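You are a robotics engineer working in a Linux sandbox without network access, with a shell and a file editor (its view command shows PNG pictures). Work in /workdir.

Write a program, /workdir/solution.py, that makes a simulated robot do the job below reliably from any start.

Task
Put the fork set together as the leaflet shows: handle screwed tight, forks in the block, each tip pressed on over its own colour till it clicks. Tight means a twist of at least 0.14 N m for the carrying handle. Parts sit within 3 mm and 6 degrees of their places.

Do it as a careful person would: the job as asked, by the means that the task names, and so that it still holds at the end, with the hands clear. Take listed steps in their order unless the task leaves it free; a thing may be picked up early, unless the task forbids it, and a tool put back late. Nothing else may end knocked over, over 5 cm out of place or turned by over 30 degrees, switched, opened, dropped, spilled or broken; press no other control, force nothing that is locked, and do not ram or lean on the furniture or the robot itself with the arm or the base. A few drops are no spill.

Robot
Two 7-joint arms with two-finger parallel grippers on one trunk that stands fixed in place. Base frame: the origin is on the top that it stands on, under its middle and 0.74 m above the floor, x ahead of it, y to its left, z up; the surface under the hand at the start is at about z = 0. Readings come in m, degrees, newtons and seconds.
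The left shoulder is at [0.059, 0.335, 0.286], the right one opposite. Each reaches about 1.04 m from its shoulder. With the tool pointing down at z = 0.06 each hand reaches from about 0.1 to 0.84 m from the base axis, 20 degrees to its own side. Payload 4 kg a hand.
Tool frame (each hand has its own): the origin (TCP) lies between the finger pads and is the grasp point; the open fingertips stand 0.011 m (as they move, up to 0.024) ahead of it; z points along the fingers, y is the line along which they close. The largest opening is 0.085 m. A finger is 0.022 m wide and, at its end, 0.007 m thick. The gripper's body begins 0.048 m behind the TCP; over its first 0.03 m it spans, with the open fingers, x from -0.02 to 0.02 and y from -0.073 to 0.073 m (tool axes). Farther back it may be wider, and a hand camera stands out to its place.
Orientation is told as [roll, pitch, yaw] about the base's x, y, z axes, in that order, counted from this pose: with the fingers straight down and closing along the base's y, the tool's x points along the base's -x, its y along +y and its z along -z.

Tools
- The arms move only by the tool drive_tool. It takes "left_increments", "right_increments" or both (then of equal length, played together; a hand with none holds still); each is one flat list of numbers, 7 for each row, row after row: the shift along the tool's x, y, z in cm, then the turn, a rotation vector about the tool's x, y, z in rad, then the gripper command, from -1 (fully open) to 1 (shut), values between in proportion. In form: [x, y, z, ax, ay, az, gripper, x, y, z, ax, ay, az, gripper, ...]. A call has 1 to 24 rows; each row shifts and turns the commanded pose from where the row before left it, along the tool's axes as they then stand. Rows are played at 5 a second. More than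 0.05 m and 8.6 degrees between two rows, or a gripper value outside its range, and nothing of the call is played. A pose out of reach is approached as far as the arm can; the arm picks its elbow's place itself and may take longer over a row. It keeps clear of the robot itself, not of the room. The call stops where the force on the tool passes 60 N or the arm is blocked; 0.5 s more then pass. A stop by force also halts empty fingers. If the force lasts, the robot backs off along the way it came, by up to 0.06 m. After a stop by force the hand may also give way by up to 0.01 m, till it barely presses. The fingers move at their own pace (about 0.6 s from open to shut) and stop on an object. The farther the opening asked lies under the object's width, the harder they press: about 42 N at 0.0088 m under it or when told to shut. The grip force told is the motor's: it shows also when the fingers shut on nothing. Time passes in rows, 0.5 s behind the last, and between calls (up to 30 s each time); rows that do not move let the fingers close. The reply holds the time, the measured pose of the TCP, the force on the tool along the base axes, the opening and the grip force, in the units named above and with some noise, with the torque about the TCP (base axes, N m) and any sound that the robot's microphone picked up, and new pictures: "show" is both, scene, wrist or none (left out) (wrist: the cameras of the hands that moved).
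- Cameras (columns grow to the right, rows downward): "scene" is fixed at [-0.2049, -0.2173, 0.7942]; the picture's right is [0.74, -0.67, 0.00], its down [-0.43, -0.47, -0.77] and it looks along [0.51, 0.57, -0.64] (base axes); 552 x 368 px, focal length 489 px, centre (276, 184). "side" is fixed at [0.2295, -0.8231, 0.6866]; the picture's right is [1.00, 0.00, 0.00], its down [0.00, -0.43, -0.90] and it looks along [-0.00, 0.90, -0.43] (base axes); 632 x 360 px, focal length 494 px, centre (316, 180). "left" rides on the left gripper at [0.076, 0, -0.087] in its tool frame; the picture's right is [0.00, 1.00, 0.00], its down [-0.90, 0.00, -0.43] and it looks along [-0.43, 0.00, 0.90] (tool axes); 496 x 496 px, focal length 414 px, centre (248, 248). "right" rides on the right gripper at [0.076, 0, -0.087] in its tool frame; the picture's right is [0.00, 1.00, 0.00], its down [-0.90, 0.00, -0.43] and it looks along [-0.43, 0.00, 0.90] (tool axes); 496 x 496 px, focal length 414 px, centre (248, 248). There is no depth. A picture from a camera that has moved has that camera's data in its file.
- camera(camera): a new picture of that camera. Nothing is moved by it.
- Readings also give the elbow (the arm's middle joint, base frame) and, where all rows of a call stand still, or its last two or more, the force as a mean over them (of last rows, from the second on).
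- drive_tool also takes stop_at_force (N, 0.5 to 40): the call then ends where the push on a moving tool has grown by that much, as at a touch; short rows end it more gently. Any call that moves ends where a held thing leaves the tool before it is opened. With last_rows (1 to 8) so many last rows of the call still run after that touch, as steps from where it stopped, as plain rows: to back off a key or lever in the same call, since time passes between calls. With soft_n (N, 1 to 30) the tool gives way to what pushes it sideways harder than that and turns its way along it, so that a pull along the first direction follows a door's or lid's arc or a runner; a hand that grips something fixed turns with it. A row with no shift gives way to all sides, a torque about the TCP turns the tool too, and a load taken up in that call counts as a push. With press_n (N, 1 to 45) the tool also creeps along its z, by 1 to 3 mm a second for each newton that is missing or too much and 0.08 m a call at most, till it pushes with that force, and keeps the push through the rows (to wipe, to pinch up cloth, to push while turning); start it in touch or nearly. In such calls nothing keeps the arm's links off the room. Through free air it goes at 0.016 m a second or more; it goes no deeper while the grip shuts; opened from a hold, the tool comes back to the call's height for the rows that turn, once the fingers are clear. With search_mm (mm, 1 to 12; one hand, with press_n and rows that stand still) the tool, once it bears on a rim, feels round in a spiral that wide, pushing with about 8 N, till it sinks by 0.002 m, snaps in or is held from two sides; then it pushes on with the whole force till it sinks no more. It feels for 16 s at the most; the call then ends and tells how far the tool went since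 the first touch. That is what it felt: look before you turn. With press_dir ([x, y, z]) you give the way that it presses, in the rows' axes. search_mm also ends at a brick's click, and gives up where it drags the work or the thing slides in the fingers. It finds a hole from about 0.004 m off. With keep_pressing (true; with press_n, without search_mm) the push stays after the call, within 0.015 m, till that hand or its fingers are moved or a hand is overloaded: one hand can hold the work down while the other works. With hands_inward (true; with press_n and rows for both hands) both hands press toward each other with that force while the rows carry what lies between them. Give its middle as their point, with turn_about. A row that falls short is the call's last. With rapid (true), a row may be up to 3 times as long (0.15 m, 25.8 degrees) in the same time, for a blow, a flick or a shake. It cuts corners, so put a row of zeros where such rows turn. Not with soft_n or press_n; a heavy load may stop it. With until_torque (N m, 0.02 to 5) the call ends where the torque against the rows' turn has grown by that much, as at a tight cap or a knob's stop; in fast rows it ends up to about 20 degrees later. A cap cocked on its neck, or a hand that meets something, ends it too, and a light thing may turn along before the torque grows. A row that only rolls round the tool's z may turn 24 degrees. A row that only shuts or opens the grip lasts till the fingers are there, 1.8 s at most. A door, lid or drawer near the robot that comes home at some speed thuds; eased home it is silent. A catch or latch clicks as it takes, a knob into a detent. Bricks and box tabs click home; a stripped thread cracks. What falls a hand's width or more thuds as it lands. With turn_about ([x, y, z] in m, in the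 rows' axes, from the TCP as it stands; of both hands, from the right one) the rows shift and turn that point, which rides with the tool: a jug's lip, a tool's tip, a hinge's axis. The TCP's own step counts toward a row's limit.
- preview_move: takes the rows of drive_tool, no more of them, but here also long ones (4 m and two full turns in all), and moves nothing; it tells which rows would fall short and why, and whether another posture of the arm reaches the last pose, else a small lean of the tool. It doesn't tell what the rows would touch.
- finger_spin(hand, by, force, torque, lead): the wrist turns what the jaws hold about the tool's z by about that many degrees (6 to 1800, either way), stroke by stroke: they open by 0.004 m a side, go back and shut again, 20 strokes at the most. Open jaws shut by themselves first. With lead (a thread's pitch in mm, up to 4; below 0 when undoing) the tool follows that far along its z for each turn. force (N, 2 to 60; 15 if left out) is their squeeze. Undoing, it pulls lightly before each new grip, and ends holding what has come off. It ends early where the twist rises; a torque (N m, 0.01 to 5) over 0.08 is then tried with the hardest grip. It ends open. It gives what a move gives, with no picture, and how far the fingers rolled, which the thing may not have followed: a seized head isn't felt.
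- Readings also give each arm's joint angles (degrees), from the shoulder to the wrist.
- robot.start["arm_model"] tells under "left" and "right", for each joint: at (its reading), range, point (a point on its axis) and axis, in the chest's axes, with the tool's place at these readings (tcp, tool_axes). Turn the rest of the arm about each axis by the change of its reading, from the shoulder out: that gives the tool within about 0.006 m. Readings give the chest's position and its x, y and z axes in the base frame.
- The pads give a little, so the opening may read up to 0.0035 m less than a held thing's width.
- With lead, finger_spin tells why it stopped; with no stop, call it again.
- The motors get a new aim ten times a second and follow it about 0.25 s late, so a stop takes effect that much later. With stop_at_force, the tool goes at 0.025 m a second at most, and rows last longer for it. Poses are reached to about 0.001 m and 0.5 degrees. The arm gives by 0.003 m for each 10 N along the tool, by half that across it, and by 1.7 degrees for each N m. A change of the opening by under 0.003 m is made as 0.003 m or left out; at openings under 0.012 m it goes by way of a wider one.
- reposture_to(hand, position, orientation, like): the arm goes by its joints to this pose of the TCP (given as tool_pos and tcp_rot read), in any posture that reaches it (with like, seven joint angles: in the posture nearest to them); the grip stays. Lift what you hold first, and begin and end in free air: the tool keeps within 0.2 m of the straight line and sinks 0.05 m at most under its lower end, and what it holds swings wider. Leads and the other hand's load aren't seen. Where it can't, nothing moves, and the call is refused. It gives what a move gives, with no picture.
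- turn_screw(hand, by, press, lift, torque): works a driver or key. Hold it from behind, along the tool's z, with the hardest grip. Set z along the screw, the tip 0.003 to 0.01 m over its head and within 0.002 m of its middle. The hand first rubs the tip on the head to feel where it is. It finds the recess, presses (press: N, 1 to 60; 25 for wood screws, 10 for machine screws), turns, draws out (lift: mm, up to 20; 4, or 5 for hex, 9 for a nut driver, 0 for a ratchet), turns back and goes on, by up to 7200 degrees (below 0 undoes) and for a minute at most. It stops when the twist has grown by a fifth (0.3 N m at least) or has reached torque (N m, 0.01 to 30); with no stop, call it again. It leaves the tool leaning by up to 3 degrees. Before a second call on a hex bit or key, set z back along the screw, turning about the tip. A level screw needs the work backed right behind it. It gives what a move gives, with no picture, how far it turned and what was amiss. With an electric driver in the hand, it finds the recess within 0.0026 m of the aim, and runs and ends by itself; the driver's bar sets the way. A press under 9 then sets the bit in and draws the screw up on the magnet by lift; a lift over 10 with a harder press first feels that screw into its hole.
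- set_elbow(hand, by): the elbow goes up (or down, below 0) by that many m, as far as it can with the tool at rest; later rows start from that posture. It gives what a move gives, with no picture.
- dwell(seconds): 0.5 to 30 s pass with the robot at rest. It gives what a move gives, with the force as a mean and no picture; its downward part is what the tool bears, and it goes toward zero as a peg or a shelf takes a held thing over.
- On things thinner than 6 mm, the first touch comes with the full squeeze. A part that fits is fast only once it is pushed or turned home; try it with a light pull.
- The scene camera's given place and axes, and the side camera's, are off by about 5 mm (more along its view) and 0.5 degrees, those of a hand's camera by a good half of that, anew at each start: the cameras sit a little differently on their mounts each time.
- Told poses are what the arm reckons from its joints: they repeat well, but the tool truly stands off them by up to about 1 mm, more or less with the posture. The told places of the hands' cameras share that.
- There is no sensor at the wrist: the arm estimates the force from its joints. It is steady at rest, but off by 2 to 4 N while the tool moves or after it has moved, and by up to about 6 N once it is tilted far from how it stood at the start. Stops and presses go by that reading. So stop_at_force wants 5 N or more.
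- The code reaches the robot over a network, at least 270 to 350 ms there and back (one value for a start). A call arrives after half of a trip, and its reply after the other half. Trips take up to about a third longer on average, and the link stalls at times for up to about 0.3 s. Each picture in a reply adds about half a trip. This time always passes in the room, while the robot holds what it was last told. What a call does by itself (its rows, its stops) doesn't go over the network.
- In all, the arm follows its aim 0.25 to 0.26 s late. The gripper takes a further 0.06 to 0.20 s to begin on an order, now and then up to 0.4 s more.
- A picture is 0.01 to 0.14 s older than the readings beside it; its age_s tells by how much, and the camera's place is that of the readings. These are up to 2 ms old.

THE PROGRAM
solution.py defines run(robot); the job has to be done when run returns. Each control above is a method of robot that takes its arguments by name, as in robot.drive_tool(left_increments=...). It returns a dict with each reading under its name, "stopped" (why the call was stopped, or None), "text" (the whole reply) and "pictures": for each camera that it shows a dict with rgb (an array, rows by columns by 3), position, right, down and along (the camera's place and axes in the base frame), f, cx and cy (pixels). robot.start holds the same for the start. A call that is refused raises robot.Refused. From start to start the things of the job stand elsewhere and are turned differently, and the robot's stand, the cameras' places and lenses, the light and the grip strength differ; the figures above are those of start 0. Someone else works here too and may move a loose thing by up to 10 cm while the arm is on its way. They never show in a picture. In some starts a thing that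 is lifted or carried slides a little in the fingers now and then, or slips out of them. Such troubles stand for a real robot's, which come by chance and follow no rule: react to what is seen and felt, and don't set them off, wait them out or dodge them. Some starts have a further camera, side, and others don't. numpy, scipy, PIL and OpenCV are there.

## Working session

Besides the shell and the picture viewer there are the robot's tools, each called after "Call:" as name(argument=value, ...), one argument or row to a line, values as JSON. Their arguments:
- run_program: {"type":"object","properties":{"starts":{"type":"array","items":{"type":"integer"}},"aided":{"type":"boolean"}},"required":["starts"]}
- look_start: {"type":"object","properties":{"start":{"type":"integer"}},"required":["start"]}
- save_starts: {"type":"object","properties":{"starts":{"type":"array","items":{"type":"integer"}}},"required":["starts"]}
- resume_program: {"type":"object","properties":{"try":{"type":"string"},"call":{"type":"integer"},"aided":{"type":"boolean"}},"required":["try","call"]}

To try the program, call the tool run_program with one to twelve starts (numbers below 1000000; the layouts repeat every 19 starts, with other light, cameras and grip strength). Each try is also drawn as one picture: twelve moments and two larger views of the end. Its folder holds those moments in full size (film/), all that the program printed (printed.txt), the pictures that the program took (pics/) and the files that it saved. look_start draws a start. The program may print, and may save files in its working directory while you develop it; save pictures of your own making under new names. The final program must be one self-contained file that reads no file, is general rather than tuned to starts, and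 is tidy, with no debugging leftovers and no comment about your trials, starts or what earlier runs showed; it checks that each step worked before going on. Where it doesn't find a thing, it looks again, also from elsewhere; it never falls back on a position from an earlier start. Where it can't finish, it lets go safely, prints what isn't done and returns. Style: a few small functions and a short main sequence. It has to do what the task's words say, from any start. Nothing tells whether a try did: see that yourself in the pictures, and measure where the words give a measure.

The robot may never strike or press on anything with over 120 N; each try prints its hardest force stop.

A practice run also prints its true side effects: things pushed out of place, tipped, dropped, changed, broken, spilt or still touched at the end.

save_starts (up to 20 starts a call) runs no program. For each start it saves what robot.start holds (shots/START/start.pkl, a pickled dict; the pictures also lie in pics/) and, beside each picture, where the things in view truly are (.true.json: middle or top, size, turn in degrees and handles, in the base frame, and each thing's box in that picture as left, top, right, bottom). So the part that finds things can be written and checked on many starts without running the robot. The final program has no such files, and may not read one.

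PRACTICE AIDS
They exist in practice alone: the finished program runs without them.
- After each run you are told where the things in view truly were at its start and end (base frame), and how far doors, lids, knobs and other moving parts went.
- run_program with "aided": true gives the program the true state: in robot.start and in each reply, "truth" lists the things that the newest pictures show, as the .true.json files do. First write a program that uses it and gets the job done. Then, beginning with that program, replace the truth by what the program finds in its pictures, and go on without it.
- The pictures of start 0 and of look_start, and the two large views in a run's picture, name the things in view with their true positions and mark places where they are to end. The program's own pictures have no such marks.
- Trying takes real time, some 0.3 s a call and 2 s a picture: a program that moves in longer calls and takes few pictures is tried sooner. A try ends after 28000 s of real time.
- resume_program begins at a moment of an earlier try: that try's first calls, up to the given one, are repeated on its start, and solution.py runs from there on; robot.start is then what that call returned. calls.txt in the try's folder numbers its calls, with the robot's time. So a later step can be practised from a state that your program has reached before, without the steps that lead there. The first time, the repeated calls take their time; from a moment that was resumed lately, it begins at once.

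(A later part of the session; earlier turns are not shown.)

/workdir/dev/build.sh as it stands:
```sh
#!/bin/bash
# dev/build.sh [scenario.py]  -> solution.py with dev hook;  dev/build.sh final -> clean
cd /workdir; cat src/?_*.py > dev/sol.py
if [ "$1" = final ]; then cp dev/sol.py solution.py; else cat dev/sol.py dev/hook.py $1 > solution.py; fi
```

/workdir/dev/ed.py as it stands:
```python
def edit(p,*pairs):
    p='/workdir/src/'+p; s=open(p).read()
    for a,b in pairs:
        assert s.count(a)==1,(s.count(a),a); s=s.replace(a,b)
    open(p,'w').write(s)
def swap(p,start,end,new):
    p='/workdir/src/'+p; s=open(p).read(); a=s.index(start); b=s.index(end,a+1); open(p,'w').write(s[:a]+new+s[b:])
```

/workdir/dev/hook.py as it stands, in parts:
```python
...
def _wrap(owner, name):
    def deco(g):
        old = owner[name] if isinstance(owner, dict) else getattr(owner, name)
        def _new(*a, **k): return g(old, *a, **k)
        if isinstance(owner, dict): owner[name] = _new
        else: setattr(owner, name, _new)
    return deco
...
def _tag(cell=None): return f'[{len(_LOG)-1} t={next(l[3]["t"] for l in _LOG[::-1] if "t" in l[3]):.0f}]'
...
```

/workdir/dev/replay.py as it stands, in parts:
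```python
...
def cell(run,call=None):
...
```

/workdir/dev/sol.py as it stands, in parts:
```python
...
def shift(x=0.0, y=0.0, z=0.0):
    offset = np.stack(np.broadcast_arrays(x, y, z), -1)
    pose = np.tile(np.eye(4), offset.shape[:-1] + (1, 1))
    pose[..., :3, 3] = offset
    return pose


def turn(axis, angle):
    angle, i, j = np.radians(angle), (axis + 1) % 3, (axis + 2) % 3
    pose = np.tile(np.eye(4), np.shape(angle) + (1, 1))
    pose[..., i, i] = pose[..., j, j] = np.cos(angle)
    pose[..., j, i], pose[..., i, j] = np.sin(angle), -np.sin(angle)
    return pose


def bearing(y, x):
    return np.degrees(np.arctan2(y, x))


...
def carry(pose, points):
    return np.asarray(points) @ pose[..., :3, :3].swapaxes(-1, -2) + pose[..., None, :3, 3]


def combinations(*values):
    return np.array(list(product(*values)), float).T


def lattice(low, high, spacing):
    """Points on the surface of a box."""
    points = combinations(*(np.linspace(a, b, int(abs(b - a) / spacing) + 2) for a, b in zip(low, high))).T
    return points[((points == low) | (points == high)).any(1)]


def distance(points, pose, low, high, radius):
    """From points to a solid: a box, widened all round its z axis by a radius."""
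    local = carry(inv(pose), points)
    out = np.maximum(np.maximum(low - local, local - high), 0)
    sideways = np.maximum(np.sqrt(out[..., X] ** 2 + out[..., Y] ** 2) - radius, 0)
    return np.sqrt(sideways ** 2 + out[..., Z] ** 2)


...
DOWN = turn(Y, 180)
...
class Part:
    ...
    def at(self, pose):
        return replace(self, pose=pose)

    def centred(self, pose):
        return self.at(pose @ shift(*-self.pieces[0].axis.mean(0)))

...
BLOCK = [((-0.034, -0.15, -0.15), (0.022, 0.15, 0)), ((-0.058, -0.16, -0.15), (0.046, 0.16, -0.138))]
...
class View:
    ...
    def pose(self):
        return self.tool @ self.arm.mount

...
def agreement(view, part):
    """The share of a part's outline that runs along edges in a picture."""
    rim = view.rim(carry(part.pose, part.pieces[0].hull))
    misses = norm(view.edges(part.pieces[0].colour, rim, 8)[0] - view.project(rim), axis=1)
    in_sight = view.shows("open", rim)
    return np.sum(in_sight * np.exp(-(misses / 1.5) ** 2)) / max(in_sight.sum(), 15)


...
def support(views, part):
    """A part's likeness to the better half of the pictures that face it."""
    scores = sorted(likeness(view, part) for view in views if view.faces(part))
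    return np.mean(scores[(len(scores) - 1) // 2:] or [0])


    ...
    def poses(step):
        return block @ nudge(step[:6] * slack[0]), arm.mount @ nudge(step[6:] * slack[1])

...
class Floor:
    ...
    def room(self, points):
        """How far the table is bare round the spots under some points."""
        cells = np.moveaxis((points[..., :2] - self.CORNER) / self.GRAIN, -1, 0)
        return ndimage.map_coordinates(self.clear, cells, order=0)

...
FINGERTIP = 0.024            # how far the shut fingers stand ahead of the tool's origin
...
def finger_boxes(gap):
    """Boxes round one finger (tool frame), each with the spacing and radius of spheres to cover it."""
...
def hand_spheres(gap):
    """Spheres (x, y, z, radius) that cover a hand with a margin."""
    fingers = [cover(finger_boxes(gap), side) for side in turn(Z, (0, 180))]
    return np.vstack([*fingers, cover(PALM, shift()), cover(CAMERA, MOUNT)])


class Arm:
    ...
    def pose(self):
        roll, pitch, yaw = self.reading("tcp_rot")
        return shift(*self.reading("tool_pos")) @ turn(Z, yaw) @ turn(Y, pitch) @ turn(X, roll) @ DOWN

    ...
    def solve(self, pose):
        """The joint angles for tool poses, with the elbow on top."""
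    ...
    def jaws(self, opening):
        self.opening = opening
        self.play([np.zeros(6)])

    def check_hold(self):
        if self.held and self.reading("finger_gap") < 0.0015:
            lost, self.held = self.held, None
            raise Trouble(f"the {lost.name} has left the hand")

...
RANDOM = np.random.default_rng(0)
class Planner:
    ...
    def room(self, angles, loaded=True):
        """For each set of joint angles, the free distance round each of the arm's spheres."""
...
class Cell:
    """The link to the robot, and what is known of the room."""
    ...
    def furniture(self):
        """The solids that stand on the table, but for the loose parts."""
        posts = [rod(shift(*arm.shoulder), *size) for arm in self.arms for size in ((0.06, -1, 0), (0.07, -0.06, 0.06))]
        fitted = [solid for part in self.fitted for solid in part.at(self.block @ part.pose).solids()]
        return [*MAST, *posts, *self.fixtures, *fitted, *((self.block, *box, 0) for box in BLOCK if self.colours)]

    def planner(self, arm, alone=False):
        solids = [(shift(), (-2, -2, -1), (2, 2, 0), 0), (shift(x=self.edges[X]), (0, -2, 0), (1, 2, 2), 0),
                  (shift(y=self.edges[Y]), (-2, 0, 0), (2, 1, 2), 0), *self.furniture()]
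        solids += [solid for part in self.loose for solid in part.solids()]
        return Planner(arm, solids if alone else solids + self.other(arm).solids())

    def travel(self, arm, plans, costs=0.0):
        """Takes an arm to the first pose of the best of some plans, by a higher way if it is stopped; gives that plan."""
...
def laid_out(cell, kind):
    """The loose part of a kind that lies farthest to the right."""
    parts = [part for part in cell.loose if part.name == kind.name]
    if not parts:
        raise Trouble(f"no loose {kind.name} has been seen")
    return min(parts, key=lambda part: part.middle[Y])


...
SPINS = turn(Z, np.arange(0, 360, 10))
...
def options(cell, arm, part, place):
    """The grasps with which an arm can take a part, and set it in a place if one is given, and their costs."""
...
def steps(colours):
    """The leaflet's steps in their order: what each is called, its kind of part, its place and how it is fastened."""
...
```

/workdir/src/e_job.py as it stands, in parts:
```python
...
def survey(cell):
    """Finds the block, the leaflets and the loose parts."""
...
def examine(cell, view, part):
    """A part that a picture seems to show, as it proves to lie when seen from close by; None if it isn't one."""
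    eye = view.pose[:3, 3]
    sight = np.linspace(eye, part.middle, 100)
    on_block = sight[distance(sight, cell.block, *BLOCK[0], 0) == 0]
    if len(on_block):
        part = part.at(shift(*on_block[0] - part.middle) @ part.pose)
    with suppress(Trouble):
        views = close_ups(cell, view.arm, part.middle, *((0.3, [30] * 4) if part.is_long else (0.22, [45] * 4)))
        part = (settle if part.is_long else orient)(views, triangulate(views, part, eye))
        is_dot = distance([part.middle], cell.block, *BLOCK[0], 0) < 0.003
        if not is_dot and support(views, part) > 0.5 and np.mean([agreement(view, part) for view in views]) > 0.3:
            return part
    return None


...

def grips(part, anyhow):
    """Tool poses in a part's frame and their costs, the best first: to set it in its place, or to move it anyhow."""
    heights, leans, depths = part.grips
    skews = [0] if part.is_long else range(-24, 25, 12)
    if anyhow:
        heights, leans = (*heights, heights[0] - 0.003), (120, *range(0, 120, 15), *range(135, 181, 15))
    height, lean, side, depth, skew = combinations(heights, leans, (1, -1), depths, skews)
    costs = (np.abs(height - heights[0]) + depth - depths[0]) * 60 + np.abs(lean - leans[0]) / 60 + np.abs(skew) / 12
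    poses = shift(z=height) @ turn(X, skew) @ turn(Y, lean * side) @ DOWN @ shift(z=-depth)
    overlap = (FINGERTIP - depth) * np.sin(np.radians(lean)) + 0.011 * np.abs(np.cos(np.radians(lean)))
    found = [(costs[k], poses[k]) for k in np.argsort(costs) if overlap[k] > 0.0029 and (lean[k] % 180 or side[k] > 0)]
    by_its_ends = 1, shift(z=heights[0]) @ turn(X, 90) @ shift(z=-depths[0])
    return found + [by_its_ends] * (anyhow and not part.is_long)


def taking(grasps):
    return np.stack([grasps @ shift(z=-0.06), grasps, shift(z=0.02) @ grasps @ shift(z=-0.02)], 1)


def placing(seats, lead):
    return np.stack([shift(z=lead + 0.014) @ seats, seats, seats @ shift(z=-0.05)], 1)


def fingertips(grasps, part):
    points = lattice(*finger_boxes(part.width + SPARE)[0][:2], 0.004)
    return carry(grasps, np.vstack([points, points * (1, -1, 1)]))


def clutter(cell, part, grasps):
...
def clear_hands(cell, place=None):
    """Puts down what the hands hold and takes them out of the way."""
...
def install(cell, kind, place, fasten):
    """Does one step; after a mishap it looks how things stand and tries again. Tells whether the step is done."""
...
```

```bash
cd /workdir; python dev/odd.py 024_start144; python dev/odd.py 024_start151; ls runs | tr '\n' ' ' | cut -c1-3000; cat dev/ed.py dev/stuck.py | head -60
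```

```text
== 024_start144
[84 t=177] fetched handle left lean -80 roll 0 gap 0.0096
 [85 t=179.1] bring/insert/travel/follow STOP stopped in row 8 (left hand): the held thing left the tool HEARD None
Mishap: the handle has left the hand.
[187 t=387] EXAMINE handle [ 0.152 -0.01 0.016] -> handle [ 0.151 -0.009 0.016] tilt 90 err [-1. -0.6 0. ] tilt 90
Mishap: the handle can't be gripped where it lies.
[289 t=601] EXAMINE handle [ 0.151 -0.01 0.016] -> handle [ 0.151 -0.008 0.016] tilt 90 err [-0.9 -0.3 0. ] tilt 90
Mishap: the handle can't be gripped where it lies.
[392 t=816] EXAMINE handle [ 0.15 -0.011 0.016] -> handle [ 0.151 -0.009 0.016] tilt 90 err [-1. -0.6 0. ] tilt 90
Mishap: the handle can't be gripped where it lies.
Not done: the handle, the fork at the green dot, the fork at the yellow dot, the fork at the red dot, the fork at the blue dot, the fork at the white dot, the fork at the
cpu 36 MB 491 calls 400 pics 85
== 024_start151
[194 t=591] fetched fork left lean -70 roll 0 gap 0.0133
 insert 127.3
 insert 128.1
[319 t=900] fetched blue tip right lean 0 roll 0 gap 0.0164
 [320 t=902.9] bring/insert/travel/follow STOP stopped in row 13 (right hand): the held thing left the tool HEARD thud
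Mishap: the blue tip has left the hand.
[401 t=1055] block right False False
[426 t=1124] EXAMINE blue tip [0.259 0.244 0.009] -> blue tip [0.259 0.246 0.02 ] tilt 90 err [-0.6 0.7 -0.5] tilt 90
Mishap: the blue tip can't be gripped where it lies.
[507 t=1282] block right False False
[530 t=1338] EXAMINE blue tip [0.259 0.244 0.009] -> blue tip [0.259 0.245 0.019] tilt 90 err [-0.6 0.4 -0.7] tilt 90
Mishap: the blue tip can't be gripped where it lies.
[609 t=1496] block right False False
 [626] DEVIATES search/examine/close_ups/look/shoot/travel/follow elbow 33 tcp 1.7 [ 55. 51. 20. 125. -38. 77. 167.] [ 61. 50. 12. 126. -35. 73. 162.]
[633 t=1561] EXAMINE blue tip [0.259 0.244 0.009] -> blue tip [0.26 0.245 0.02 ] tilt 90 err [-0.4 0.5 -0.4] tilt 90
Mishap: the blue tip can't be gripped where it lies.
Not done: the blue tip, the white tip, the purple tip.
cpu 111 MB 496 calls 643 pics 95
002_start0 003_start0 004_start12 005_start12 006_start12 007_start12 008_start12 009_start18 009_start2 009_start7 009_start9 010_start0 010_start1 010_start11 010_start3 010_start4 010_start5 010_start6 010_start8 012_start100 012_start101 012_start102 012_start103 012_start104 012_start105 012_start106 012_start107 012_start108 012_start109 013_start100 013_start107 014_start100 014_start107 015_start120 015_start121 015_start122 015_start123 015_start124 015_start125 015_start126 015_start127 016_start2 017_start2 018_start0 018_start12 018_start14 018_start16 018_start18 018_start2 018_start3 018_start6 018_start7 018_start9 019_start14 019_start16 019_start18 019_start20 019_start23 019_start24 019_start27 019_start29 019_start30 019_start32 019_start34 019_start36 020_start38 020_start40 020_start42 020_start45 020_start47 020_start49 020_start54 020_start56 021_start128 021_start129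 021_start130 021_start131 021_start132 021_start133 021_start134 021_start135 021_start136 021_start137 021_start138 021_start139 022_start130 023_start137 024_start140 024_start141 024_start142 024_start143 024_start144 024_start145 024_start146 024_start149 024_start151 024_start154 024_start156 024_start170 
def edit(p,*pairs):
    p='/workdir/src/'+p; s=open(p).read()
    for a,b in pairs:
        assert s.count(a)==1,(s.count(a),a); s=s.replace(a,b)
    open(p,'w').write(s)
def swap(p,start,end,new):
    p='/workdir/src/'+p; s=open(p).read(); a=s.index(start); b=s.index(end,a+1); open(p,'w').write(s[:a]+new+s[b:])
import sys,pickle,glob; sys.path[:0]=['/workdir/dev']
a=sys.argv[1:]; sys.argv=sys.argv[:1]
import why as W, numpy as np
P=W.P; S=P.S
run,n=a[0],int(a[1]); L=pickle.load(open(f'runs/{run}/log.pkl','rb'))
r,c=P.setup(int(run.split('start')[1])%19); st=[l[3] for l in L if l[0]<=n and 'left_tool_pos' in l[3]][-1]
for h in r.q: r.q[h]=np.array(st[h+'_joint angles'],float)
c.state=r.reply(); arm=c.arms[a[2]=='r']; pl=c.planner(arm)
print(arm.angles, (pl.room(arm.angles[None])[0][:15]*1e3), pl.room(arm.angles[None])[0][15:].min())
for k in range(3):
    try: c.park(arm); print('parked',arm.angles); break
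    except S.Trouble as e: print(e)
```

```bash
cd /workdir; cat > dev/t_wedge.py <<'E'
# parts that have rolled against something: is there a grip?
import sys,time; sys.path[:0]=['/workdir/dev']
from replay import *
from sol import shift,turn,X,Y,Z,DOWN
def stage(c,k):
    st=list(S.steps(c.colours)); _,kind,place,_=st[k]; c.fitted=[s[1].at(s[2]) for s in st[:k]]; c.loose=list(c.all)
    for s in st[:k+1]: c.loose.remove(S.laid_out(c,s[1]))
    return kind,place
def rolled(c,rng,kind):
    solids=c.planner(c.arms[0],alone=True).solids[1:]
    hull=np.vstack([p.hull for p in kind.pieces]+[p.axis for p in kind.pieces])
    while True:
        x,y=c.block[:2,3]+rng.uniform((-.2,-.2),(.2,.3)); yaw=rng.uniform(0,360) if rng.random()<.5 else rng.integers(4)*90+rng.normal(0,4)
        on=not kind.is_long and rng.random()<.3
        if on:
            side=rng.choice((-1,1)); x=c.block[0,3]-.006+side*(.028+.0088+rng.uniform(0,.005)); y=c.block[1,3]+rng.uniform(-.15,.15); how=rng.choice((0,90,90,90,180))
            return kind.centred(shift(x,y,.0205)@turn(Z,yaw)@turn(Y,how)),f'plinth{how}'
        d=np.arange(0,.4,.001); poses=kind.centred(shift(x,y,kind.radius)@turn(Z,yaw)@shift(y=d)@turn(Y,90)).pose
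        pts=S.carry(poses,hull); dist=np.array([S.distance(pts,*s).min(1) for s in solids]); hit=dist.min(0)<.0005
        off=(c.floor.room(S.carry(poses,kind.pieces[0].axis)).min(1)<=0)
        k=np.argmax(hit)
        if k>0 and not off[:max(k-25,1)].any(): return kind.at(poses[k-1]),f'solid{dist[:,k].argmin()}'
if __name__=='__main__':
    run=sys.argv[1]; c,V,L=cell(run); c.all=list(c.loose); del V
    rng=np.random.default_rng(int(run.split('start')[1])); res=[]; t0=time.time()
    for k in [0]*6+[7,8,9,10,11,12]*2:
        kind,place=stage(c,k); part,why=rolled(c,rng,kind)
        best=[S.options(c,a,part,None)[0] for a in c.arms]; res.append(min(best))
        if min(best)>float(sys.argv[2]): print(run,kind.name,why,part.middle,(part.middle-c.block[:3,3])[:2],'yaw',round(S.bearing(part.pose[1,2],part.pose[0,2])),np.array(best),flush=True)
    print(run,np.round(res,1),f'{time.time()-t0:.0f}s')
E
export OMP_NUM_THREADS=1; time (echo 024_start144 024_start151 024_start140 024_start149 024_start154 024_start143 | xargs -n1 -P2 sh -c 'python dev/t_wedge.py $0 99')
```

```text
024_start151 handle solid0 [0.611 0.094 0.016] [ 0.306 -0.141] yaw -94 [inf inf]
024_start144 handle solid45 [0.246 0.127 0.016] [-0.11  -0.107] yaw -89 [inf inf]
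024_start151 handle solid10 [0.496 0.243 0.016] [0.19  0.009] yaw -1 [inf inf]
024_start151 handle solid0 [0.614 0.163 0.016] [ 0.308 -0.071] yaw -89 [inf inf]
024_start151 red tip plinth90 [0.258 0.234 0.021] [-0.048 -0.   ] yaw -87 [inf inf]
024_start144 yellow tip plinth180 [0.389 0.319 0.021] [0.033 0.084] yaw -83 [inf inf]
024_start144 green tip plinth90 [0.31  0.324 0.021] [-0.046  0.089] yaw 175 [inf inf]
024_start151 green tip solid44 [0.238 0.257 0.009] [-0.068  0.023] yaw -93 [inf inf]
024_start144 blue tip plinth90 [0.391 0.186 0.021] [ 0.035 -0.048] yaw 92 [inf inf]
024_start151 blue tip plinth90 [0.339 0.33  0.021] [0.033 0.096] yaw 95 [inf inf]
024_start144 white tip plinth0 [0.308 0.38  0.02 ] [-0.048  0.146] yaw 0 [inf inf]
024_start151 white tip solid10 [0.461 0.251 0.009] [0.155 0.017] yaw 11 [inf inf]
024_start144 red tip plinth90 [0.388 0.101 0.021] [ 0.032 -0.134] yaw 85 [inf inf]
024_start144 yellow tip solid0 [0.673 0.108 0.009] [ 0.317 -0.127] yaw -85 [inf inf]
024_start151 red tip plinth0 [0.263 0.154 0.02 ] [-0.043 -0.08 ] yaw 0 [inf inf]
024_start144 green tip solid44 [0.413 0.393 0.009] [0.057 0.159] yaw 85 [inf inf]
024_start151 blue tip solid6 [0.122 0.367 0.009] [-0.184  0.133] yaw 180 [inf inf]
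024_start144 blue tip plinth0 [0.31  0.222 0.02 ] [-0.046 -0.013] yaw 0 [inf inf]
024_start151 white tip plinth90 [0.338 0.266 0.021] [0.032 0.032] yaw 87 [inf inf]
024_start151 purple tip solid47 [0.238 0.208 0.009] [-0.068 -0.026] yaw -88 [inf inf]
024_start151 [inf inf inf 4.8 8.7 4.9 inf 5.  inf inf inf 5.1 inf 6.8 4.9 inf inf inf] 50s
024_start144 purple tip plinth0 [0.389 0.373 0.02 ] [0.034 0.138] yaw 0 [inf inf]
024_start144 [4.1 5.8 inf 5.2 5.  4.  5.  inf inf inf inf 5.1 inf inf inf inf 5.6 inf] 50s
024_start140 handle solid12 [0.601 0.336 0.016] [0.195 0.001] yaw -1 [inf inf]
024_start140 handle solid12 [0.486 0.455 0.016] [0.08 0.12] yaw -91 [inf inf]
024_start140 red tip plinth90 [0.44  0.471 0.021] [0.034 0.136] yaw -89 [inf inf]
024_start149 red tip plinth90 [0.259 0.066 0.021] [-0.046  0.13 ] yaw 90 [inf inf]
024_start140 yellow tip plinth180 [0.359 0.36  0.021] [-0.047  0.025] yaw 174 [inf inf]
024_start149 yellow tip plinth180 [ 0.259 -0.107  0.021] [-0.046 -0.043] yaw 85 [inf inf]
024_start140 blue tip plinth90 [0.438 0.2   0.021] [ 0.032 -0.135] yaw 48 [inf inf]
024_start149 green tip plinth0 [ 0.262 -0.07   0.02 ] [-0.043 -0.006] yaw 0 [inf inf]
024_start140 white tip plinth180 [0.361 0.386 0.021] [-0.045  0.051] yaw -85 [inf inf]
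024_start149 blue tip solid0 [ 0.621 -0.109  0.009] [ 0.316 -0.045] yaw -106 [inf inf]
024_start140 purple tip solid6 [0.129 0.33  0.009] [-0.277 -0.005] yaw 46 [inf inf]
024_start149 white tip solid2 [ 0.057 -0.041  0.009] [-0.248  0.024] yaw 93 [inf inf]
024_start140 red tip plinth180 [0.362 0.31  0.021] [-0.044 -0.025] yaw -3 [inf inf]
024_start149 purple tip plinth90 [ 0.258 -0.08   0.021] [-0.047 -0.016] yaw -93 [inf inf]
024_start140 yellow tip plinth180 [0.44  0.373 0.021] [0.034 0.038] yaw -6 [inf inf]
024_start149 red tip plinth90 [ 0.261 -0.174  0.021] [-0.044 -0.11 ] yaw -175 [inf inf]
024_start140 green tip plinth90 [0.438 0.387 0.021] [0.032 0.052] yaw 85 [inf inf]
024_start149 yellow tip plinth90 [ 0.262 -0.053  0.021] [-0.043  0.011] yaw -83 [inf inf]
024_start140 blue tip solid45 [0.461 0.18  0.009] [ 0.055 -0.155] yaw 79 [inf inf]
024_start149 green tip plinth0 [0.262 0.005 0.02 ] [-0.043  0.069] yaw 0 [inf inf]
024_start140 white tip plinth90 [0.362 0.334 0.021] [-0.044 -0.001] yaw 175 [inf inf]
024_start140 purple tip plinth90 [0.359 0.352 0.021] [-0.047  0.017] yaw 17 [inf inf]
024_start140 [inf 4.9 5.2 inf 5.  4.8 inf inf 5.8 inf inf inf inf inf inf inf inf inf] 51s
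024_start149 purple tip plinth90 [ 0.259 -0.192  0.021] [-0.046 -0.128] yaw -179 [inf inf]
024_start149 [4.6 5.1 4.2 4.  5.1 4.  inf inf inf inf inf inf inf inf inf 5.8 5.1 inf] 56s
024_start154 handle solid15 [0.338 0.115 0.016] [-0.018 -0.171] yaw -7 [inf inf]
024_start154 red tip plinth0 [0.388 0.367 0.02 ] [0.033 0.081] yaw 0 [inf inf]
024_start143 handle solid10 [ 0.594 -0.007  0.016] [0.188 0.058] yaw 2 [inf inf]
024_start154 yellow tip plinth180 [0.309 0.329 0.021] [-0.047  0.044] yaw -91 [inf inf]
024_start154 green tip solid46 [0.423 0.373 0.009] [0.068 0.087] yaw -20 [inf inf]
024_start154 blue tip solid0 [0.672 0.217 0.009] [ 0.316 -0.069] yaw -67 [inf inf]
024_start143 yellow tip solid0 [ 0.718 -0.115  0.009] [ 0.313 -0.05 ] yaw -112 [inf inf]
024_start154 white tip plinth0 [0.391 0.322 0.02 ] [0.035 0.037] yaw 0 [inf inf]
024_start143 green tip plinth90 [ 0.437 -0.081  0.021] [ 0.031 -0.016] yaw 111 [inf inf]
024_start154 purple tip plinth0 [0.386 0.247 0.02 ] [ 0.031 -0.038] yaw 0 [inf inf]
024_start154 red tip solid6 [0.127 0.327 0.009] [-0.228  0.042] yaw 89 [inf inf]
024_start143 blue tip plinth0 [0.361 0.007 0.02 ] [-0.044  0.073] yaw 0 [inf inf]
024_start143 white tip solid1 [0.494 0.421 0.009] [0.089 0.487] yaw -6 [inf inf]
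024_start154 yellow tip plinth180 [0.309 0.341 0.021] [-0.047  0.055] yaw 53 [inf inf]
024_start154 green tip plinth0 [0.386 0.251 0.02 ] [ 0.031 -0.035] yaw 0 [inf inf]
024_start143 purple tip plinth0 [ 0.362 -0.128  0.02 ] [-0.044 -0.063] yaw 0 [inf inf]
024_start154 blue tip solid0 [0.673 0.094 0.009] [ 0.318 -0.191] yaw -92 [inf inf]
024_start143 red tip solid42 [0.464 0.022 0.009] [0.058 0.087] yaw 124 [inf inf]
024_start154 white tip plinth90 [0.387 0.217 0.021] [ 0.032 -0.069] yaw -153 [inf inf]
024_start143 yellow tip solid43 [0.338 0.075 0.009] [-0.068  0.141] yaw -88 [inf inf]
024_start154 purple tip plinth180 [0.39  0.329 0.021] [0.034 0.044] yaw -104 [inf inf]
024_start154 [5.4 inf 5.3 4.8 4.5 4.6 inf inf inf inf inf inf inf inf inf inf inf inf] 54s
024_start143 blue tip solid45 [ 0.461 -0.168  0.009] [ 0.056 -0.103] yaw 99 [inf inf]
024_start143 [4.  inf 4.  5.4 4.2 4.1 4.9 inf inf inf inf inf inf inf 5.8 inf 6.3 6.6] 56s
real	3m40.277s
user	6m59.014s
sys	0m2.579s
```

```bash
cd /workdir; for d in runs/018* runs/019* runs/020*; do grep -h -A12 "DROPPED" $d/dbg.txt | grep -E "DROPPED|EXAMINE|can't|no loose" | sed -E 's/^\[[^]]*\] //; s/ err .*//; s/EXAMINE.*-> /   /' | tr '\n' ' ' | sed -E 's/DROPPED/\n/g; s/  +/ /g' | grep -v fork | cut -c1-170 | sed "s|^|${d#runs/} |" | grep '\['; done
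```

```text
020_start38  handle [0.33 0.01 0.12] handle [ 0.34 -0.002 0.023] tilt 97 
020_start38  green tip [0.34 0.34 0.38] green tip [0.194 0.543 0.009] tilt 90 
020_start38  blue tip [0.4 0.5 0.22] blue tip [0.418 0.434 0.009] tilt 90 
020_start40  handle [0.57 0.01 0.35] None None None None None None 
020_start40  green tip [0.35 0.33 0.3 ] 
020_start40  blue tip [0.22 0.29 0.34] blue tip [0.256 0.382 0.008] tilt 90 
020_start42  handle [ 0.32 -0.03 0.22] None None None None None 
020_start42  green tip [ 0.44 -0.01 0.26] green tip [ 0.445 -0.011 0.021] tilt 0 
020_start42  blue tip [0.3 0.06 0.11] blue tip [0.229 0.029 0.009] tilt 90 
020_start45  handle [0.34 0.32 0.33] handle [0.606 0.011 0.016] tilt 90 
020_start45  green tip [0.5 0.33 0.42] green tip [ 0.557 -0.102 0.008] tilt 90 Mishap: the green tip can't be gripped where it lies. green tip [ 0.557 -0.102 0.008] tilt 90 Mishap: t
020_start45  blue tip [0.38 0.27 0.25] blue tip [0.378 0.278 0.158] tilt 0 
020_start47  handle [0.27 0.08 0.07] handle [0.273 0.093 0.016] tilt 90 
020_start47  green tip [ 0.28 -0.25 0.11] green tip [ 0.437 -0.272 0.009] tilt 90 
020_start47  blue tip [ 0.42 -0.13 0.28] blue tip [ 0.421 -0.134 0.159] tilt 0 
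020_start49  handle [0.33 0.22 0.25] None None None None None None None 
020_start49  green tip [0.15 0.03 0.13] green tip [0.143 0.029 0.008] tilt 0 
020_start49  blue tip [0.35 0.2 0.29] blue tip [0.348 0.2 0.159] tilt 0 
020_start54  handle [ 0.17 -0.21 0.14] handle [ 0.164 -0.243 0.016] tilt 90 
020_start54  green tip [ 0.24 -0.12 0.21] green tip [ 0.099 -0.241 0.007] tilt 90 
020_start54  blue tip [0.24 0.16 0.16] blue tip [-0.099 0.228 0.007] tilt 90 
020_start56  handle [0.06 0.13 0.2 ] None None None None None None Mishap: no loose handle is in sight. 
020_start56  green tip [0.21 0.33 0.16] green tip [0.239 0.41 0.008] tilt 90 
020_start56  blue tip [0.14 0.18 0.11] blue tip [0.23 0.149 0.01 ] tilt 180 
```

```bash
cd /workdir; python - <<'E'
import sys; sys.path[:0]=['dev']
from ed import *
swap('e_job.py','def grips(part, anyhow):','def taking(','''def grips(part, anyhow):
    """Costs and tool poses in a part's frame, the best first: to set it in its place, or to move it anyhow."""
    heights, leans, depths = part.grips
    leans = (120, *range(0, 120, 15), *range(135, 181, 15)) if anyhow else leans
    skews = [0] if part.is_long else range(-24, 25, 12)
    height, lean, side, depth, skew = combinations(heights, leans, (1, -1), depths, skews)
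    costs = (np.abs(height - heights[0]) + depth - depths[0]) * 60 + np.abs(lean - leans[0]) / 60 + np.abs(skew) / 12
    poses = shift(z=height) @ turn(X, skew) @ turn(Y, lean * side) @ DOWN @ shift(z=-depth)
    overlap = (FINGERTIP - depth) * np.sin(np.radians(lean)) + 0.011 * np.abs(np.cos(np.radians(lean)))
    found = [(costs[k], poses[k]) for k in np.argsort(costs) if overlap[k] > 0.0029 and (lean[k] % 180 or side[k] > 0)]
    return found + pinches(part) * anyhow


def pinches(part, count=1500):
    """Costs and tool poses, drawn at random, that hold a part off the pads' middle: for one that lies in a corner."""
    piece, (along, across, aside, shallow) = part.pieces[0], RANDOM.uniform(-1, 1, (4, count))
    height = (piece.bottom + piece.top) / 2 + along * (piece.top - piece.bottom) * 0.35
    offsets = shift(0.008 * across, 0.005 * aside, -0.02 - 0.002 * shallow)
    poses = shift(z=height) @ turn(Y, RANDOM.uniform(0, 360, count)) @ offsets
    if not part.is_long:
        poses[::4] = (shift(0.004 * across, 0.004 * along, piece.top / 2) @ turn(X, 90) @ offsets)[::4]   # by its ends
    costs = 1 + np.abs(along) + np.abs(across) + np.abs(aside) + shallow / 2
    pads = carry(poses, lattice(*finger_boxes(part.width)[0][:2], 0.004))
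    clear = np.all([distance(pads, *solid).min(1) > 0 for solid in part.at(shift()).solids()[1:]], axis=0)
    return [(costs[k], poses[k]) for k in np.argsort(costs) if (clear | np.zeros(count, bool))[k]]


''')
E
dev/build.sh; export OMP_NUM_THREADS=1; time (echo 024_start144 024_start151 024_start140 024_start143 | xargs -n1 -P2 sh -c 'python dev/t_wedge.py $0 99' | sort)
```

```text
024_start140 [ 7.3  4.9  5.2  inf  5.   4.8  inf  7.   5.8  inf 10.   inf  7.1  inf  inf  inf  7.1 10.4] 136s
024_start140 blue tip plinth90 [0.438 0.2   0.021] [ 0.032 -0.135] yaw 48 [inf inf]
024_start140 blue tip solid45 [0.461 0.18  0.009] [ 0.055 -0.155] yaw 79 [inf inf]
024_start140 green tip plinth90 [0.438 0.387 0.021] [0.032 0.052] yaw 85 [inf inf]
024_start140 handle solid12 [0.486 0.455 0.016] [0.08 0.12] yaw -91 [inf inf]
024_start140 purple tip solid6 [0.129 0.33  0.009] [-0.277 -0.005] yaw 46 [inf inf]
024_start140 red tip plinth90 [0.44  0.471 0.021] [0.034 0.136] yaw -89 [inf inf]
024_start140 yellow tip plinth180 [0.44  0.373 0.021] [0.034 0.038] yaw -6 [inf inf]
024_start143 [4.  inf 4.  5.4 4.2 4.1 7.  inf inf 7.9 6.6 7.  7.1 6.1 5.8 inf 6.7 7.2] 164s
024_start143 blue tip solid45 [ 0.461 -0.168  0.009] [ 0.056 -0.103] yaw 99 [inf inf]
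024_start143 green tip plinth90 [ 0.437 -0.081  0.021] [ 0.031 -0.016] yaw 111 [inf inf]
024_start143 handle solid10 [ 0.594 -0.007  0.016] [0.188 0.058] yaw 2 [inf inf]
024_start143 yellow tip solid0 [ 0.718 -0.115  0.009] [ 0.313 -0.05 ] yaw -112 [inf inf]
024_start144 [ 4.1  4.9  5.5  5.2  5.   4.   6.   7.4  inf  inf  inf  5.1 15.4  7.1  7.7  6.7  5.6  6.4] 138s
024_start144 blue tip plinth90 [0.391 0.186 0.021] [ 0.035 -0.048] yaw 92 [inf inf]
024_start144 green tip plinth90 [0.31  0.324 0.021] [-0.046  0.089] yaw 175 [inf inf]
024_start144 white tip plinth0 [0.308 0.38  0.02 ] [-0.048  0.146] yaw 0 [inf inf]
024_start151 [7.1 8.2 inf 4.8 6.1 4.9 inf 5.7 inf inf 6.3 5.1 6.8 6.8 4.9 inf inf 5.9] 142s
024_start151 blue tip plinth90 [0.339 0.33  0.021] [0.033 0.096] yaw 95 [inf inf]
024_start151 blue tip solid6 [0.122 0.367 0.009] [-0.184  0.133] yaw 180 [inf inf]
024_start151 green tip solid44 [0.238 0.257 0.009] [-0.068  0.023] yaw -93 [inf inf]
024_start151 handle solid0 [0.614 0.163 0.016] [ 0.308 -0.071] yaw -89 [inf inf]
024_start151 red tip plinth90 [0.258 0.234 0.021] [-0.048 -0.   ] yaw -87 [inf inf]
024_start151 white tip plinth90 [0.338 0.266 0.021] [0.032 0.032] yaw 87 [inf inf]
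real	5m45.738s
user	10m45.304s
sys	0m2.165s
```

```bash
cd /workdir; python - <<'E'
import sys; sys.path[:0]=['dev']
from ed import *
swap('e_job.py','def pinches(','def taking(','''def pinches(part):
    """Costs and tool poses that hold a part with the very edges of the pads: for one that lies against something."""
    spots = [shift(*point) @ turn(Y, lean) for point in part.pieces[0].axis[1::3] for lean in range(0, 360, 12)]
    if not part.is_long:
        spots += list(shift(z=part.top / 2) @ turn(X, 90) @ shift(*turn(Y, range(0, 360, 30))[:, :3, X].T * 0.006))
    pad, others = lattice(*finger_boxes(part.width)[0][:2], 0.004), part.at(shift()).solids()[1:]
    found = [(2 + abs(x) + abs(y), spot @ shift(0.008 * x, 0.005 * y, -0.021))
             for x, y, spot in product((0, 1, -1), (0, 1, -1), spots)]
    return [(cost, pose) for cost, pose in found if all(distance(carry(pose, pad), *solid).all() for solid in others)]


''')
E
dev/build.sh; export OMP_NUM_THREADS=1; time (echo 024_start144 024_start151 024_start140 024_start143 | xargs -n1 -P2 sh -c 'python dev/t_wedge.py $0 99' | sort)
```

```text
024_start140 [8.8 4.9 5.2 inf 5.  4.8 inf 7.3 5.8 8.6 7.7 inf 7.3 inf inf inf 7.6 8.5] 85s
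024_start140 blue tip solid45 [0.461 0.18  0.009] [ 0.055 -0.155] yaw 79 [inf inf]
024_start140 green tip plinth90 [0.438 0.387 0.021] [0.032 0.052] yaw 85 [inf inf]
024_start140 handle solid12 [0.486 0.455 0.016] [0.08 0.12] yaw -91 [inf inf]
024_start140 purple tip solid6 [0.129 0.33  0.009] [-0.277 -0.005] yaw 46 [inf inf]
024_start140 red tip plinth90 [0.44  0.471 0.021] [0.034 0.136] yaw -89 [inf inf]
024_start140 yellow tip plinth180 [0.44  0.373 0.021] [0.034 0.038] yaw -6 [inf inf]
024_start143 [4.  inf 4.  5.4 4.2 4.1 6.5 7.1 inf 7.6 6.1 7.2 6.5 6.  5.8 inf 6.9 7. ] 95s
024_start143 blue tip solid45 [ 0.461 -0.168  0.009] [ 0.056 -0.103] yaw 99 [inf inf]
024_start143 green tip plinth90 [ 0.437 -0.081  0.021] [ 0.031 -0.016] yaw 111 [inf inf]
024_start143 handle solid10 [ 0.594 -0.007  0.016] [0.188 0.058] yaw 2 [inf inf]
024_start144 [4.1 5.8 6.7 5.2 5.  4.  6.  7.3 7.7 inf 8.9 5.1 6.8 6.1 7.2 6.6 5.6 6.4] 81s
024_start144 blue tip plinth90 [0.391 0.186 0.021] [ 0.035 -0.048] yaw 92 [inf inf]
024_start151 [7.8 8.5 inf 4.8 7.2 4.9 inf 5.7 inf inf 6.  5.1 7.3 6.4 4.9 inf inf 5.9] 85s
024_start151 blue tip plinth90 [0.339 0.33  0.021] [0.033 0.096] yaw 95 [inf inf]
024_start151 blue tip solid6 [0.122 0.367 0.009] [-0.184  0.133] yaw 180 [inf inf]
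024_start151 green tip solid44 [0.238 0.257 0.009] [-0.068  0.023] yaw -93 [inf inf]
024_start151 handle solid0 [0.614 0.163 0.016] [ 0.308 -0.071] yaw -89 [inf inf]
024_start151 red tip plinth90 [0.258 0.234 0.021] [-0.048 -0.   ] yaw -87 [inf inf]
024_start151 white tip plinth90 [0.338 0.266 0.021] [0.032 0.032] yaw 87 [inf inf]
real	3m35.957s
user	6m48.270s
sys	0m1.807s
```

```bash
cd /workdir; cat > dev/t_why.py <<'E'
import sys; sys.path[:0]=['/workdir/dev']
from t_wedge import *
import collections
c,V,L=cell(sys.argv[1]); c.all=list(c.loose); del V
for spec in sys.argv[2:]:
    k,x,y,z,yaw=map(float,spec.split(',')); kind,place=stage(c,int(k)); part=kind.centred(shift(x,y,z)@turn(Z,yaw)@turn(Y,90))
    G=np.concatenate([part.pose@S.SPINS@g for _,g in S.pinches(part)]); G=G[(G[:,2,2]<-.4)&(np.abs(G[:,2,1])<.55)]
    pl=c.planner(c.arms[0],alone=True); H=S.hand_spheres(kind.width+S.SPARE); m=np.full(len(G),1.)
    for s in pl.solids:
        ok=m>-.003
        if S.distance([part.middle],*s)[0]<.25: m[ok]=np.minimum(m[ok],(S.distance(S.carry(G[ok],H[:,:3]),*s)-H[:,3]).min(1))
    print(spec,len(G),'hand margins',np.sort(m)[::-1][:8]*1e3)
    for i in np.argsort(-m)[:5]:
        print('  z',G[i][:3,2],'x',G[i][:3,0],*[(a.solve(G[i]).round(),c.planner(a,alone=True).room(a.solve(G[i])[None])[0,:15].min().round(3)) for a in c.arms])
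E
python dev/t_why.py 024_start151 10,.258,.234,.0205,-87 9,.238,.257,.0085,-93 10,.339,.33,.0205,95; python dev/t_why.py 024_start143 10,.461,-.168,.0085,99
```

```text
10,.258,.234,.0205,-87 5508 hand margins [5.931 5.667 5.148 4.883 4.619 4.318 4.054 3.8  ]
  z [ 0.865  0.045 -0.5  ] x [0.499 0.026 0.866] (array([-127.,   80.,   -0.,  159.,  102.,   43.,  104.]), np.float64(-0.047)) (array([100.,  66.,  -0.,  80., -67.,  69., 144.]), np.float64(-0.002))
  z [ 0.865  0.045 -0.5  ] x [0.499 0.026 0.866] (array([-126.,   79.,   -0.,  158.,  101.,   44.,  107.]), np.float64(-0.058)) (array([100.,  66.,  -0.,  81., -67.,  69., 144.]), np.float64(0.003))
  z [ 0.642  0.034 -0.766] x [0.765 0.04  0.643] (array([-102.,   83.,   -0.,  175.,  139.,   72.,   86.]), np.float64(-0.038)) (array([ 93.,  58.,  -0.,  81., -52.,  55., 127.]), np.float64(-0.03))
  z [ 0.642  0.034 -0.766] x [0.765 0.04  0.643] (array([-101.,   77.,   -0.,  173.,  137.,   66.,   93.]), np.float64(-0.025)) (array([ 93.,  57.,  -0.,  83., -53.,  54., 127.]), np.float64(-0.025))
  z [ 0.642  0.034 -0.766] x [0.765 0.04  0.643] (array([-100.,   73.,   -0.,  171.,  135.,   62.,   98.]), np.float64(-0.021)) (array([ 93.,  57.,  -0.,  84., -53.,  54., 128.]), np.float64(-0.021))
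9,.238,.257,.0085,-93 5508 hand margins [4.954 4.88  4.859 4.858 4.834 4.817 4.781 4.575]
  z [ 0.499 -0.026 -0.866] x [ 0.865 -0.045  0.5  ] (array([-81.,  79.,   0., 180., 151.,  87., 106.]), np.float64(-0.035)) (array([ 89.,  58.,   0.,  73., -37.,  56., 115.]), np.float64(-0.065))
  z [ 0.499 -0.026 -0.866] x [ 0.865 -0.045  0.5  ] (array([-80.,  79.,   0., 180., 151.,  87., 107.]), np.float64(-0.036)) (array([ 89.,  59.,   0.,  72., -37.,  57., 115.]), np.float64(-0.07))
  z [ 0.642 -0.034 -0.766] x [ 0.765 -0.04   0.643] (array([-108.,  100.,   -0.,  180.,  142.,   88.,   72.]), np.float64(-0.064)) (array([ 93.,  61.,  -0.,  72., -47.,  61., 125.]), np.float64(-0.064))
  z [ 0.642 -0.034 -0.766] x [ 0.765 -0.04   0.643] (array([-109.,  101.,   -0.,  180.,  142.,   88.,   71.]), np.float64(-0.063)) (array([ 93.,  62.,  -0.,  71., -46.,  62., 124.]), np.float64(-0.069))
  z [ 0.499 -0.026 -0.866] x [ 0.865 -0.045  0.5  ] (array([-78.,  79.,   0., 180., 151.,  88., 108.]), np.float64(-0.036)) (array([ 89.,  58.,   0.,  73., -37.,  56., 115.]), np.float64(-0.064))
10,.339,.33,.0205,95 5508 hand margins [2.633 2.423 2.295 2.194 1.918 1.756 1.525 1.087]
  z [-0.64  -0.056 -0.766] x [-0.763 -0.067  0.643] (array([  1.,  52.,   0.,  96.,  -3.,  72., 178.]), np.float64(-0.033)) (array([  54.,   91.,    0.,    0.,   32.,  114., -124.]), np.float64(-0.011))
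  z [-0.64  -0.056 -0.766] x [-0.763 -0.067  0.643] (array([  2.,  53.,   0.,  95.,  -2.,  72., 178.]), np.float64(-0.043)) (array([  54.,   91.,    0.,    0.,   32.,  114., -124.]), np.float64(-0.012))
  z [-0.64  -0.056 -0.766] x [-0.763 -0.067  0.643] (array([  2.,  53.,   0.,  94.,  -2.,  72., 178.]), np.float64(-0.043)) (array([  54.,   91.,    0.,    0.,   32.,  114., -124.]), np.float64(-0.009))
  z [-0.64  -0.056 -0.766] x [-0.763 -0.067  0.643] (array([  2.,  52.,   0.,  96.,  -2.,  72., 178.]), np.float64(-0.033)) (array([  54.,   91.,    0.,    0.,   32.,  114., -124.]), np.float64(-0.013))
  z [-0.64  -0.056 -0.766] x [-0.763 -0.067  0.643] (array([  1.,  53.,   0.,  94.,  -3.,  72., 178.]), np.float64(-0.044)) (array([  54.,   91.,    0.,    0.,   32.,  114., -125.]), np.float64(-0.007))
10,.461,-.168,.0085,99 5508 hand margins [7.706 7.349 6.886 6.8   6.795 6.421 6.258 6.203]
  z [-0.855 -0.135 -0.5  ] x [-0.494 -0.078  0.866] (array([-34.,  97.,   0.,   0., -46., 124., 124.]), np.float64(-0.053)) (array([  17.,   87.,    0.,   25.,    9.,  127., -171.]), np.float64(-0.07))
  z [-0.855 -0.135 -0.5  ] x [-0.494 -0.078  0.866] (array([-34.,  97.,   0.,   0., -46., 125., 125.]), np.float64(-0.051)) (array([  17.,   88.,    0.,   24.,    9.,  127., -170.]), np.float64(-0.07))
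  z [-0.855 -0.135 -0.5  ] x [-0.494 -0.078  0.866] (array([-34.,  97.,   0.,   0., -46., 125., 125.]), np.float64(-0.049)) (array([  18.,   88.,    0.,   24.,    9.,  128., -170.]), np.float64(-0.07))
  z [-0.855 -0.135 -0.5  ] x [-0.494 -0.078  0.866] (array([-34.,  97.,   0.,   0., -46., 124., 125.]), np.float64(-0.052)) (array([  17.,   88.,    0.,   23.,    9.,  128., -171.]), np.float64(-0.07))
  z [-0.855 -0.135 -0.5  ] x [-0.494 -0.078  0.866] (array([-34.,  97.,   0.,   0., -46., 125., 125.]), np.float64(-0.05)) (array([  17.,   89.,    0.,   23.,    9.,  128., -170.]), np.float64(-0.07))
```

```bash
cd /workdir; python - <<'E'
import sys; sys.path[:0]=['dev']
from ed import *
edit('e_job.py',('''        is_dot = distance([part.middle], cell.block, *BLOCK[0], 0) < 0.003
        if not is_dot and support(views, part) > 0.5 and np.mean([agreement(view, part) for view in views]) > 0.3:
''','''        is_print = any(distance([part.middle], *solid) < 0.003 for solid in cell.furniture())
        if not is_print and support(views, part) > 0.5 and np.mean([agreement(view, part) for view in views]) > 0.3:
'''))
E
cat > dev/s_wedge.py <<'E'
_DROPS = {'left': 0}
@_wrap(globals(), 'insert')
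def _insert(old, cell, arm, place):
    if not _DROPS['left']: return old(cell, arm, place)
    _DROPS['left'] -= 1; rng = _DROPS['rng']; held = arm.held; n = 20000
    side = rng.choice((-1, 1)); gap = rng.uniform(.009, .06, n); y = rng.uniform(-.15, .15, n); z = rng.uniform(.03, .05, n)
    tools = cell.block @ shift(-.006 + side * (.028 + gap), y, z) @ turn(Z, rng.uniform(0, 360, n)) @ turn(Y, rng.uniform(0, 60, n)) @ turn(Z, rng.uniform(0, 360, n)) @ DOWN @ shift(*-held.middle)
    cell.travel(arm, tools[:, None], gap * 300)
    print(_tag(), 'DROPPED', held.name, carry(inv(cell.block) @ arm.pose, [held.middle]).round(3))
    arm.jaws(held.width + 0.012); arm.jaws(0); arm.check_hold()
def _scenario(robot):
    _DROPS['rng'] = np.random.default_rng(int(robot.start['pictures']['scene']['rgb'].sum()))
    cell = Cell(robot); survey(cell); st = list(steps(cell.colours))
    for k in (0, 1, 4, 9, 10):
        _DROPS['left'] = {0: 1, 9: 2, 10: 2}.get(k, 0); print('STEP', st[k][0], install(cell, *st[k][1:]))
    clear_hands(cell)
E
dev/build.sh dev/s_wedge.py
```

```text
(no output)
```

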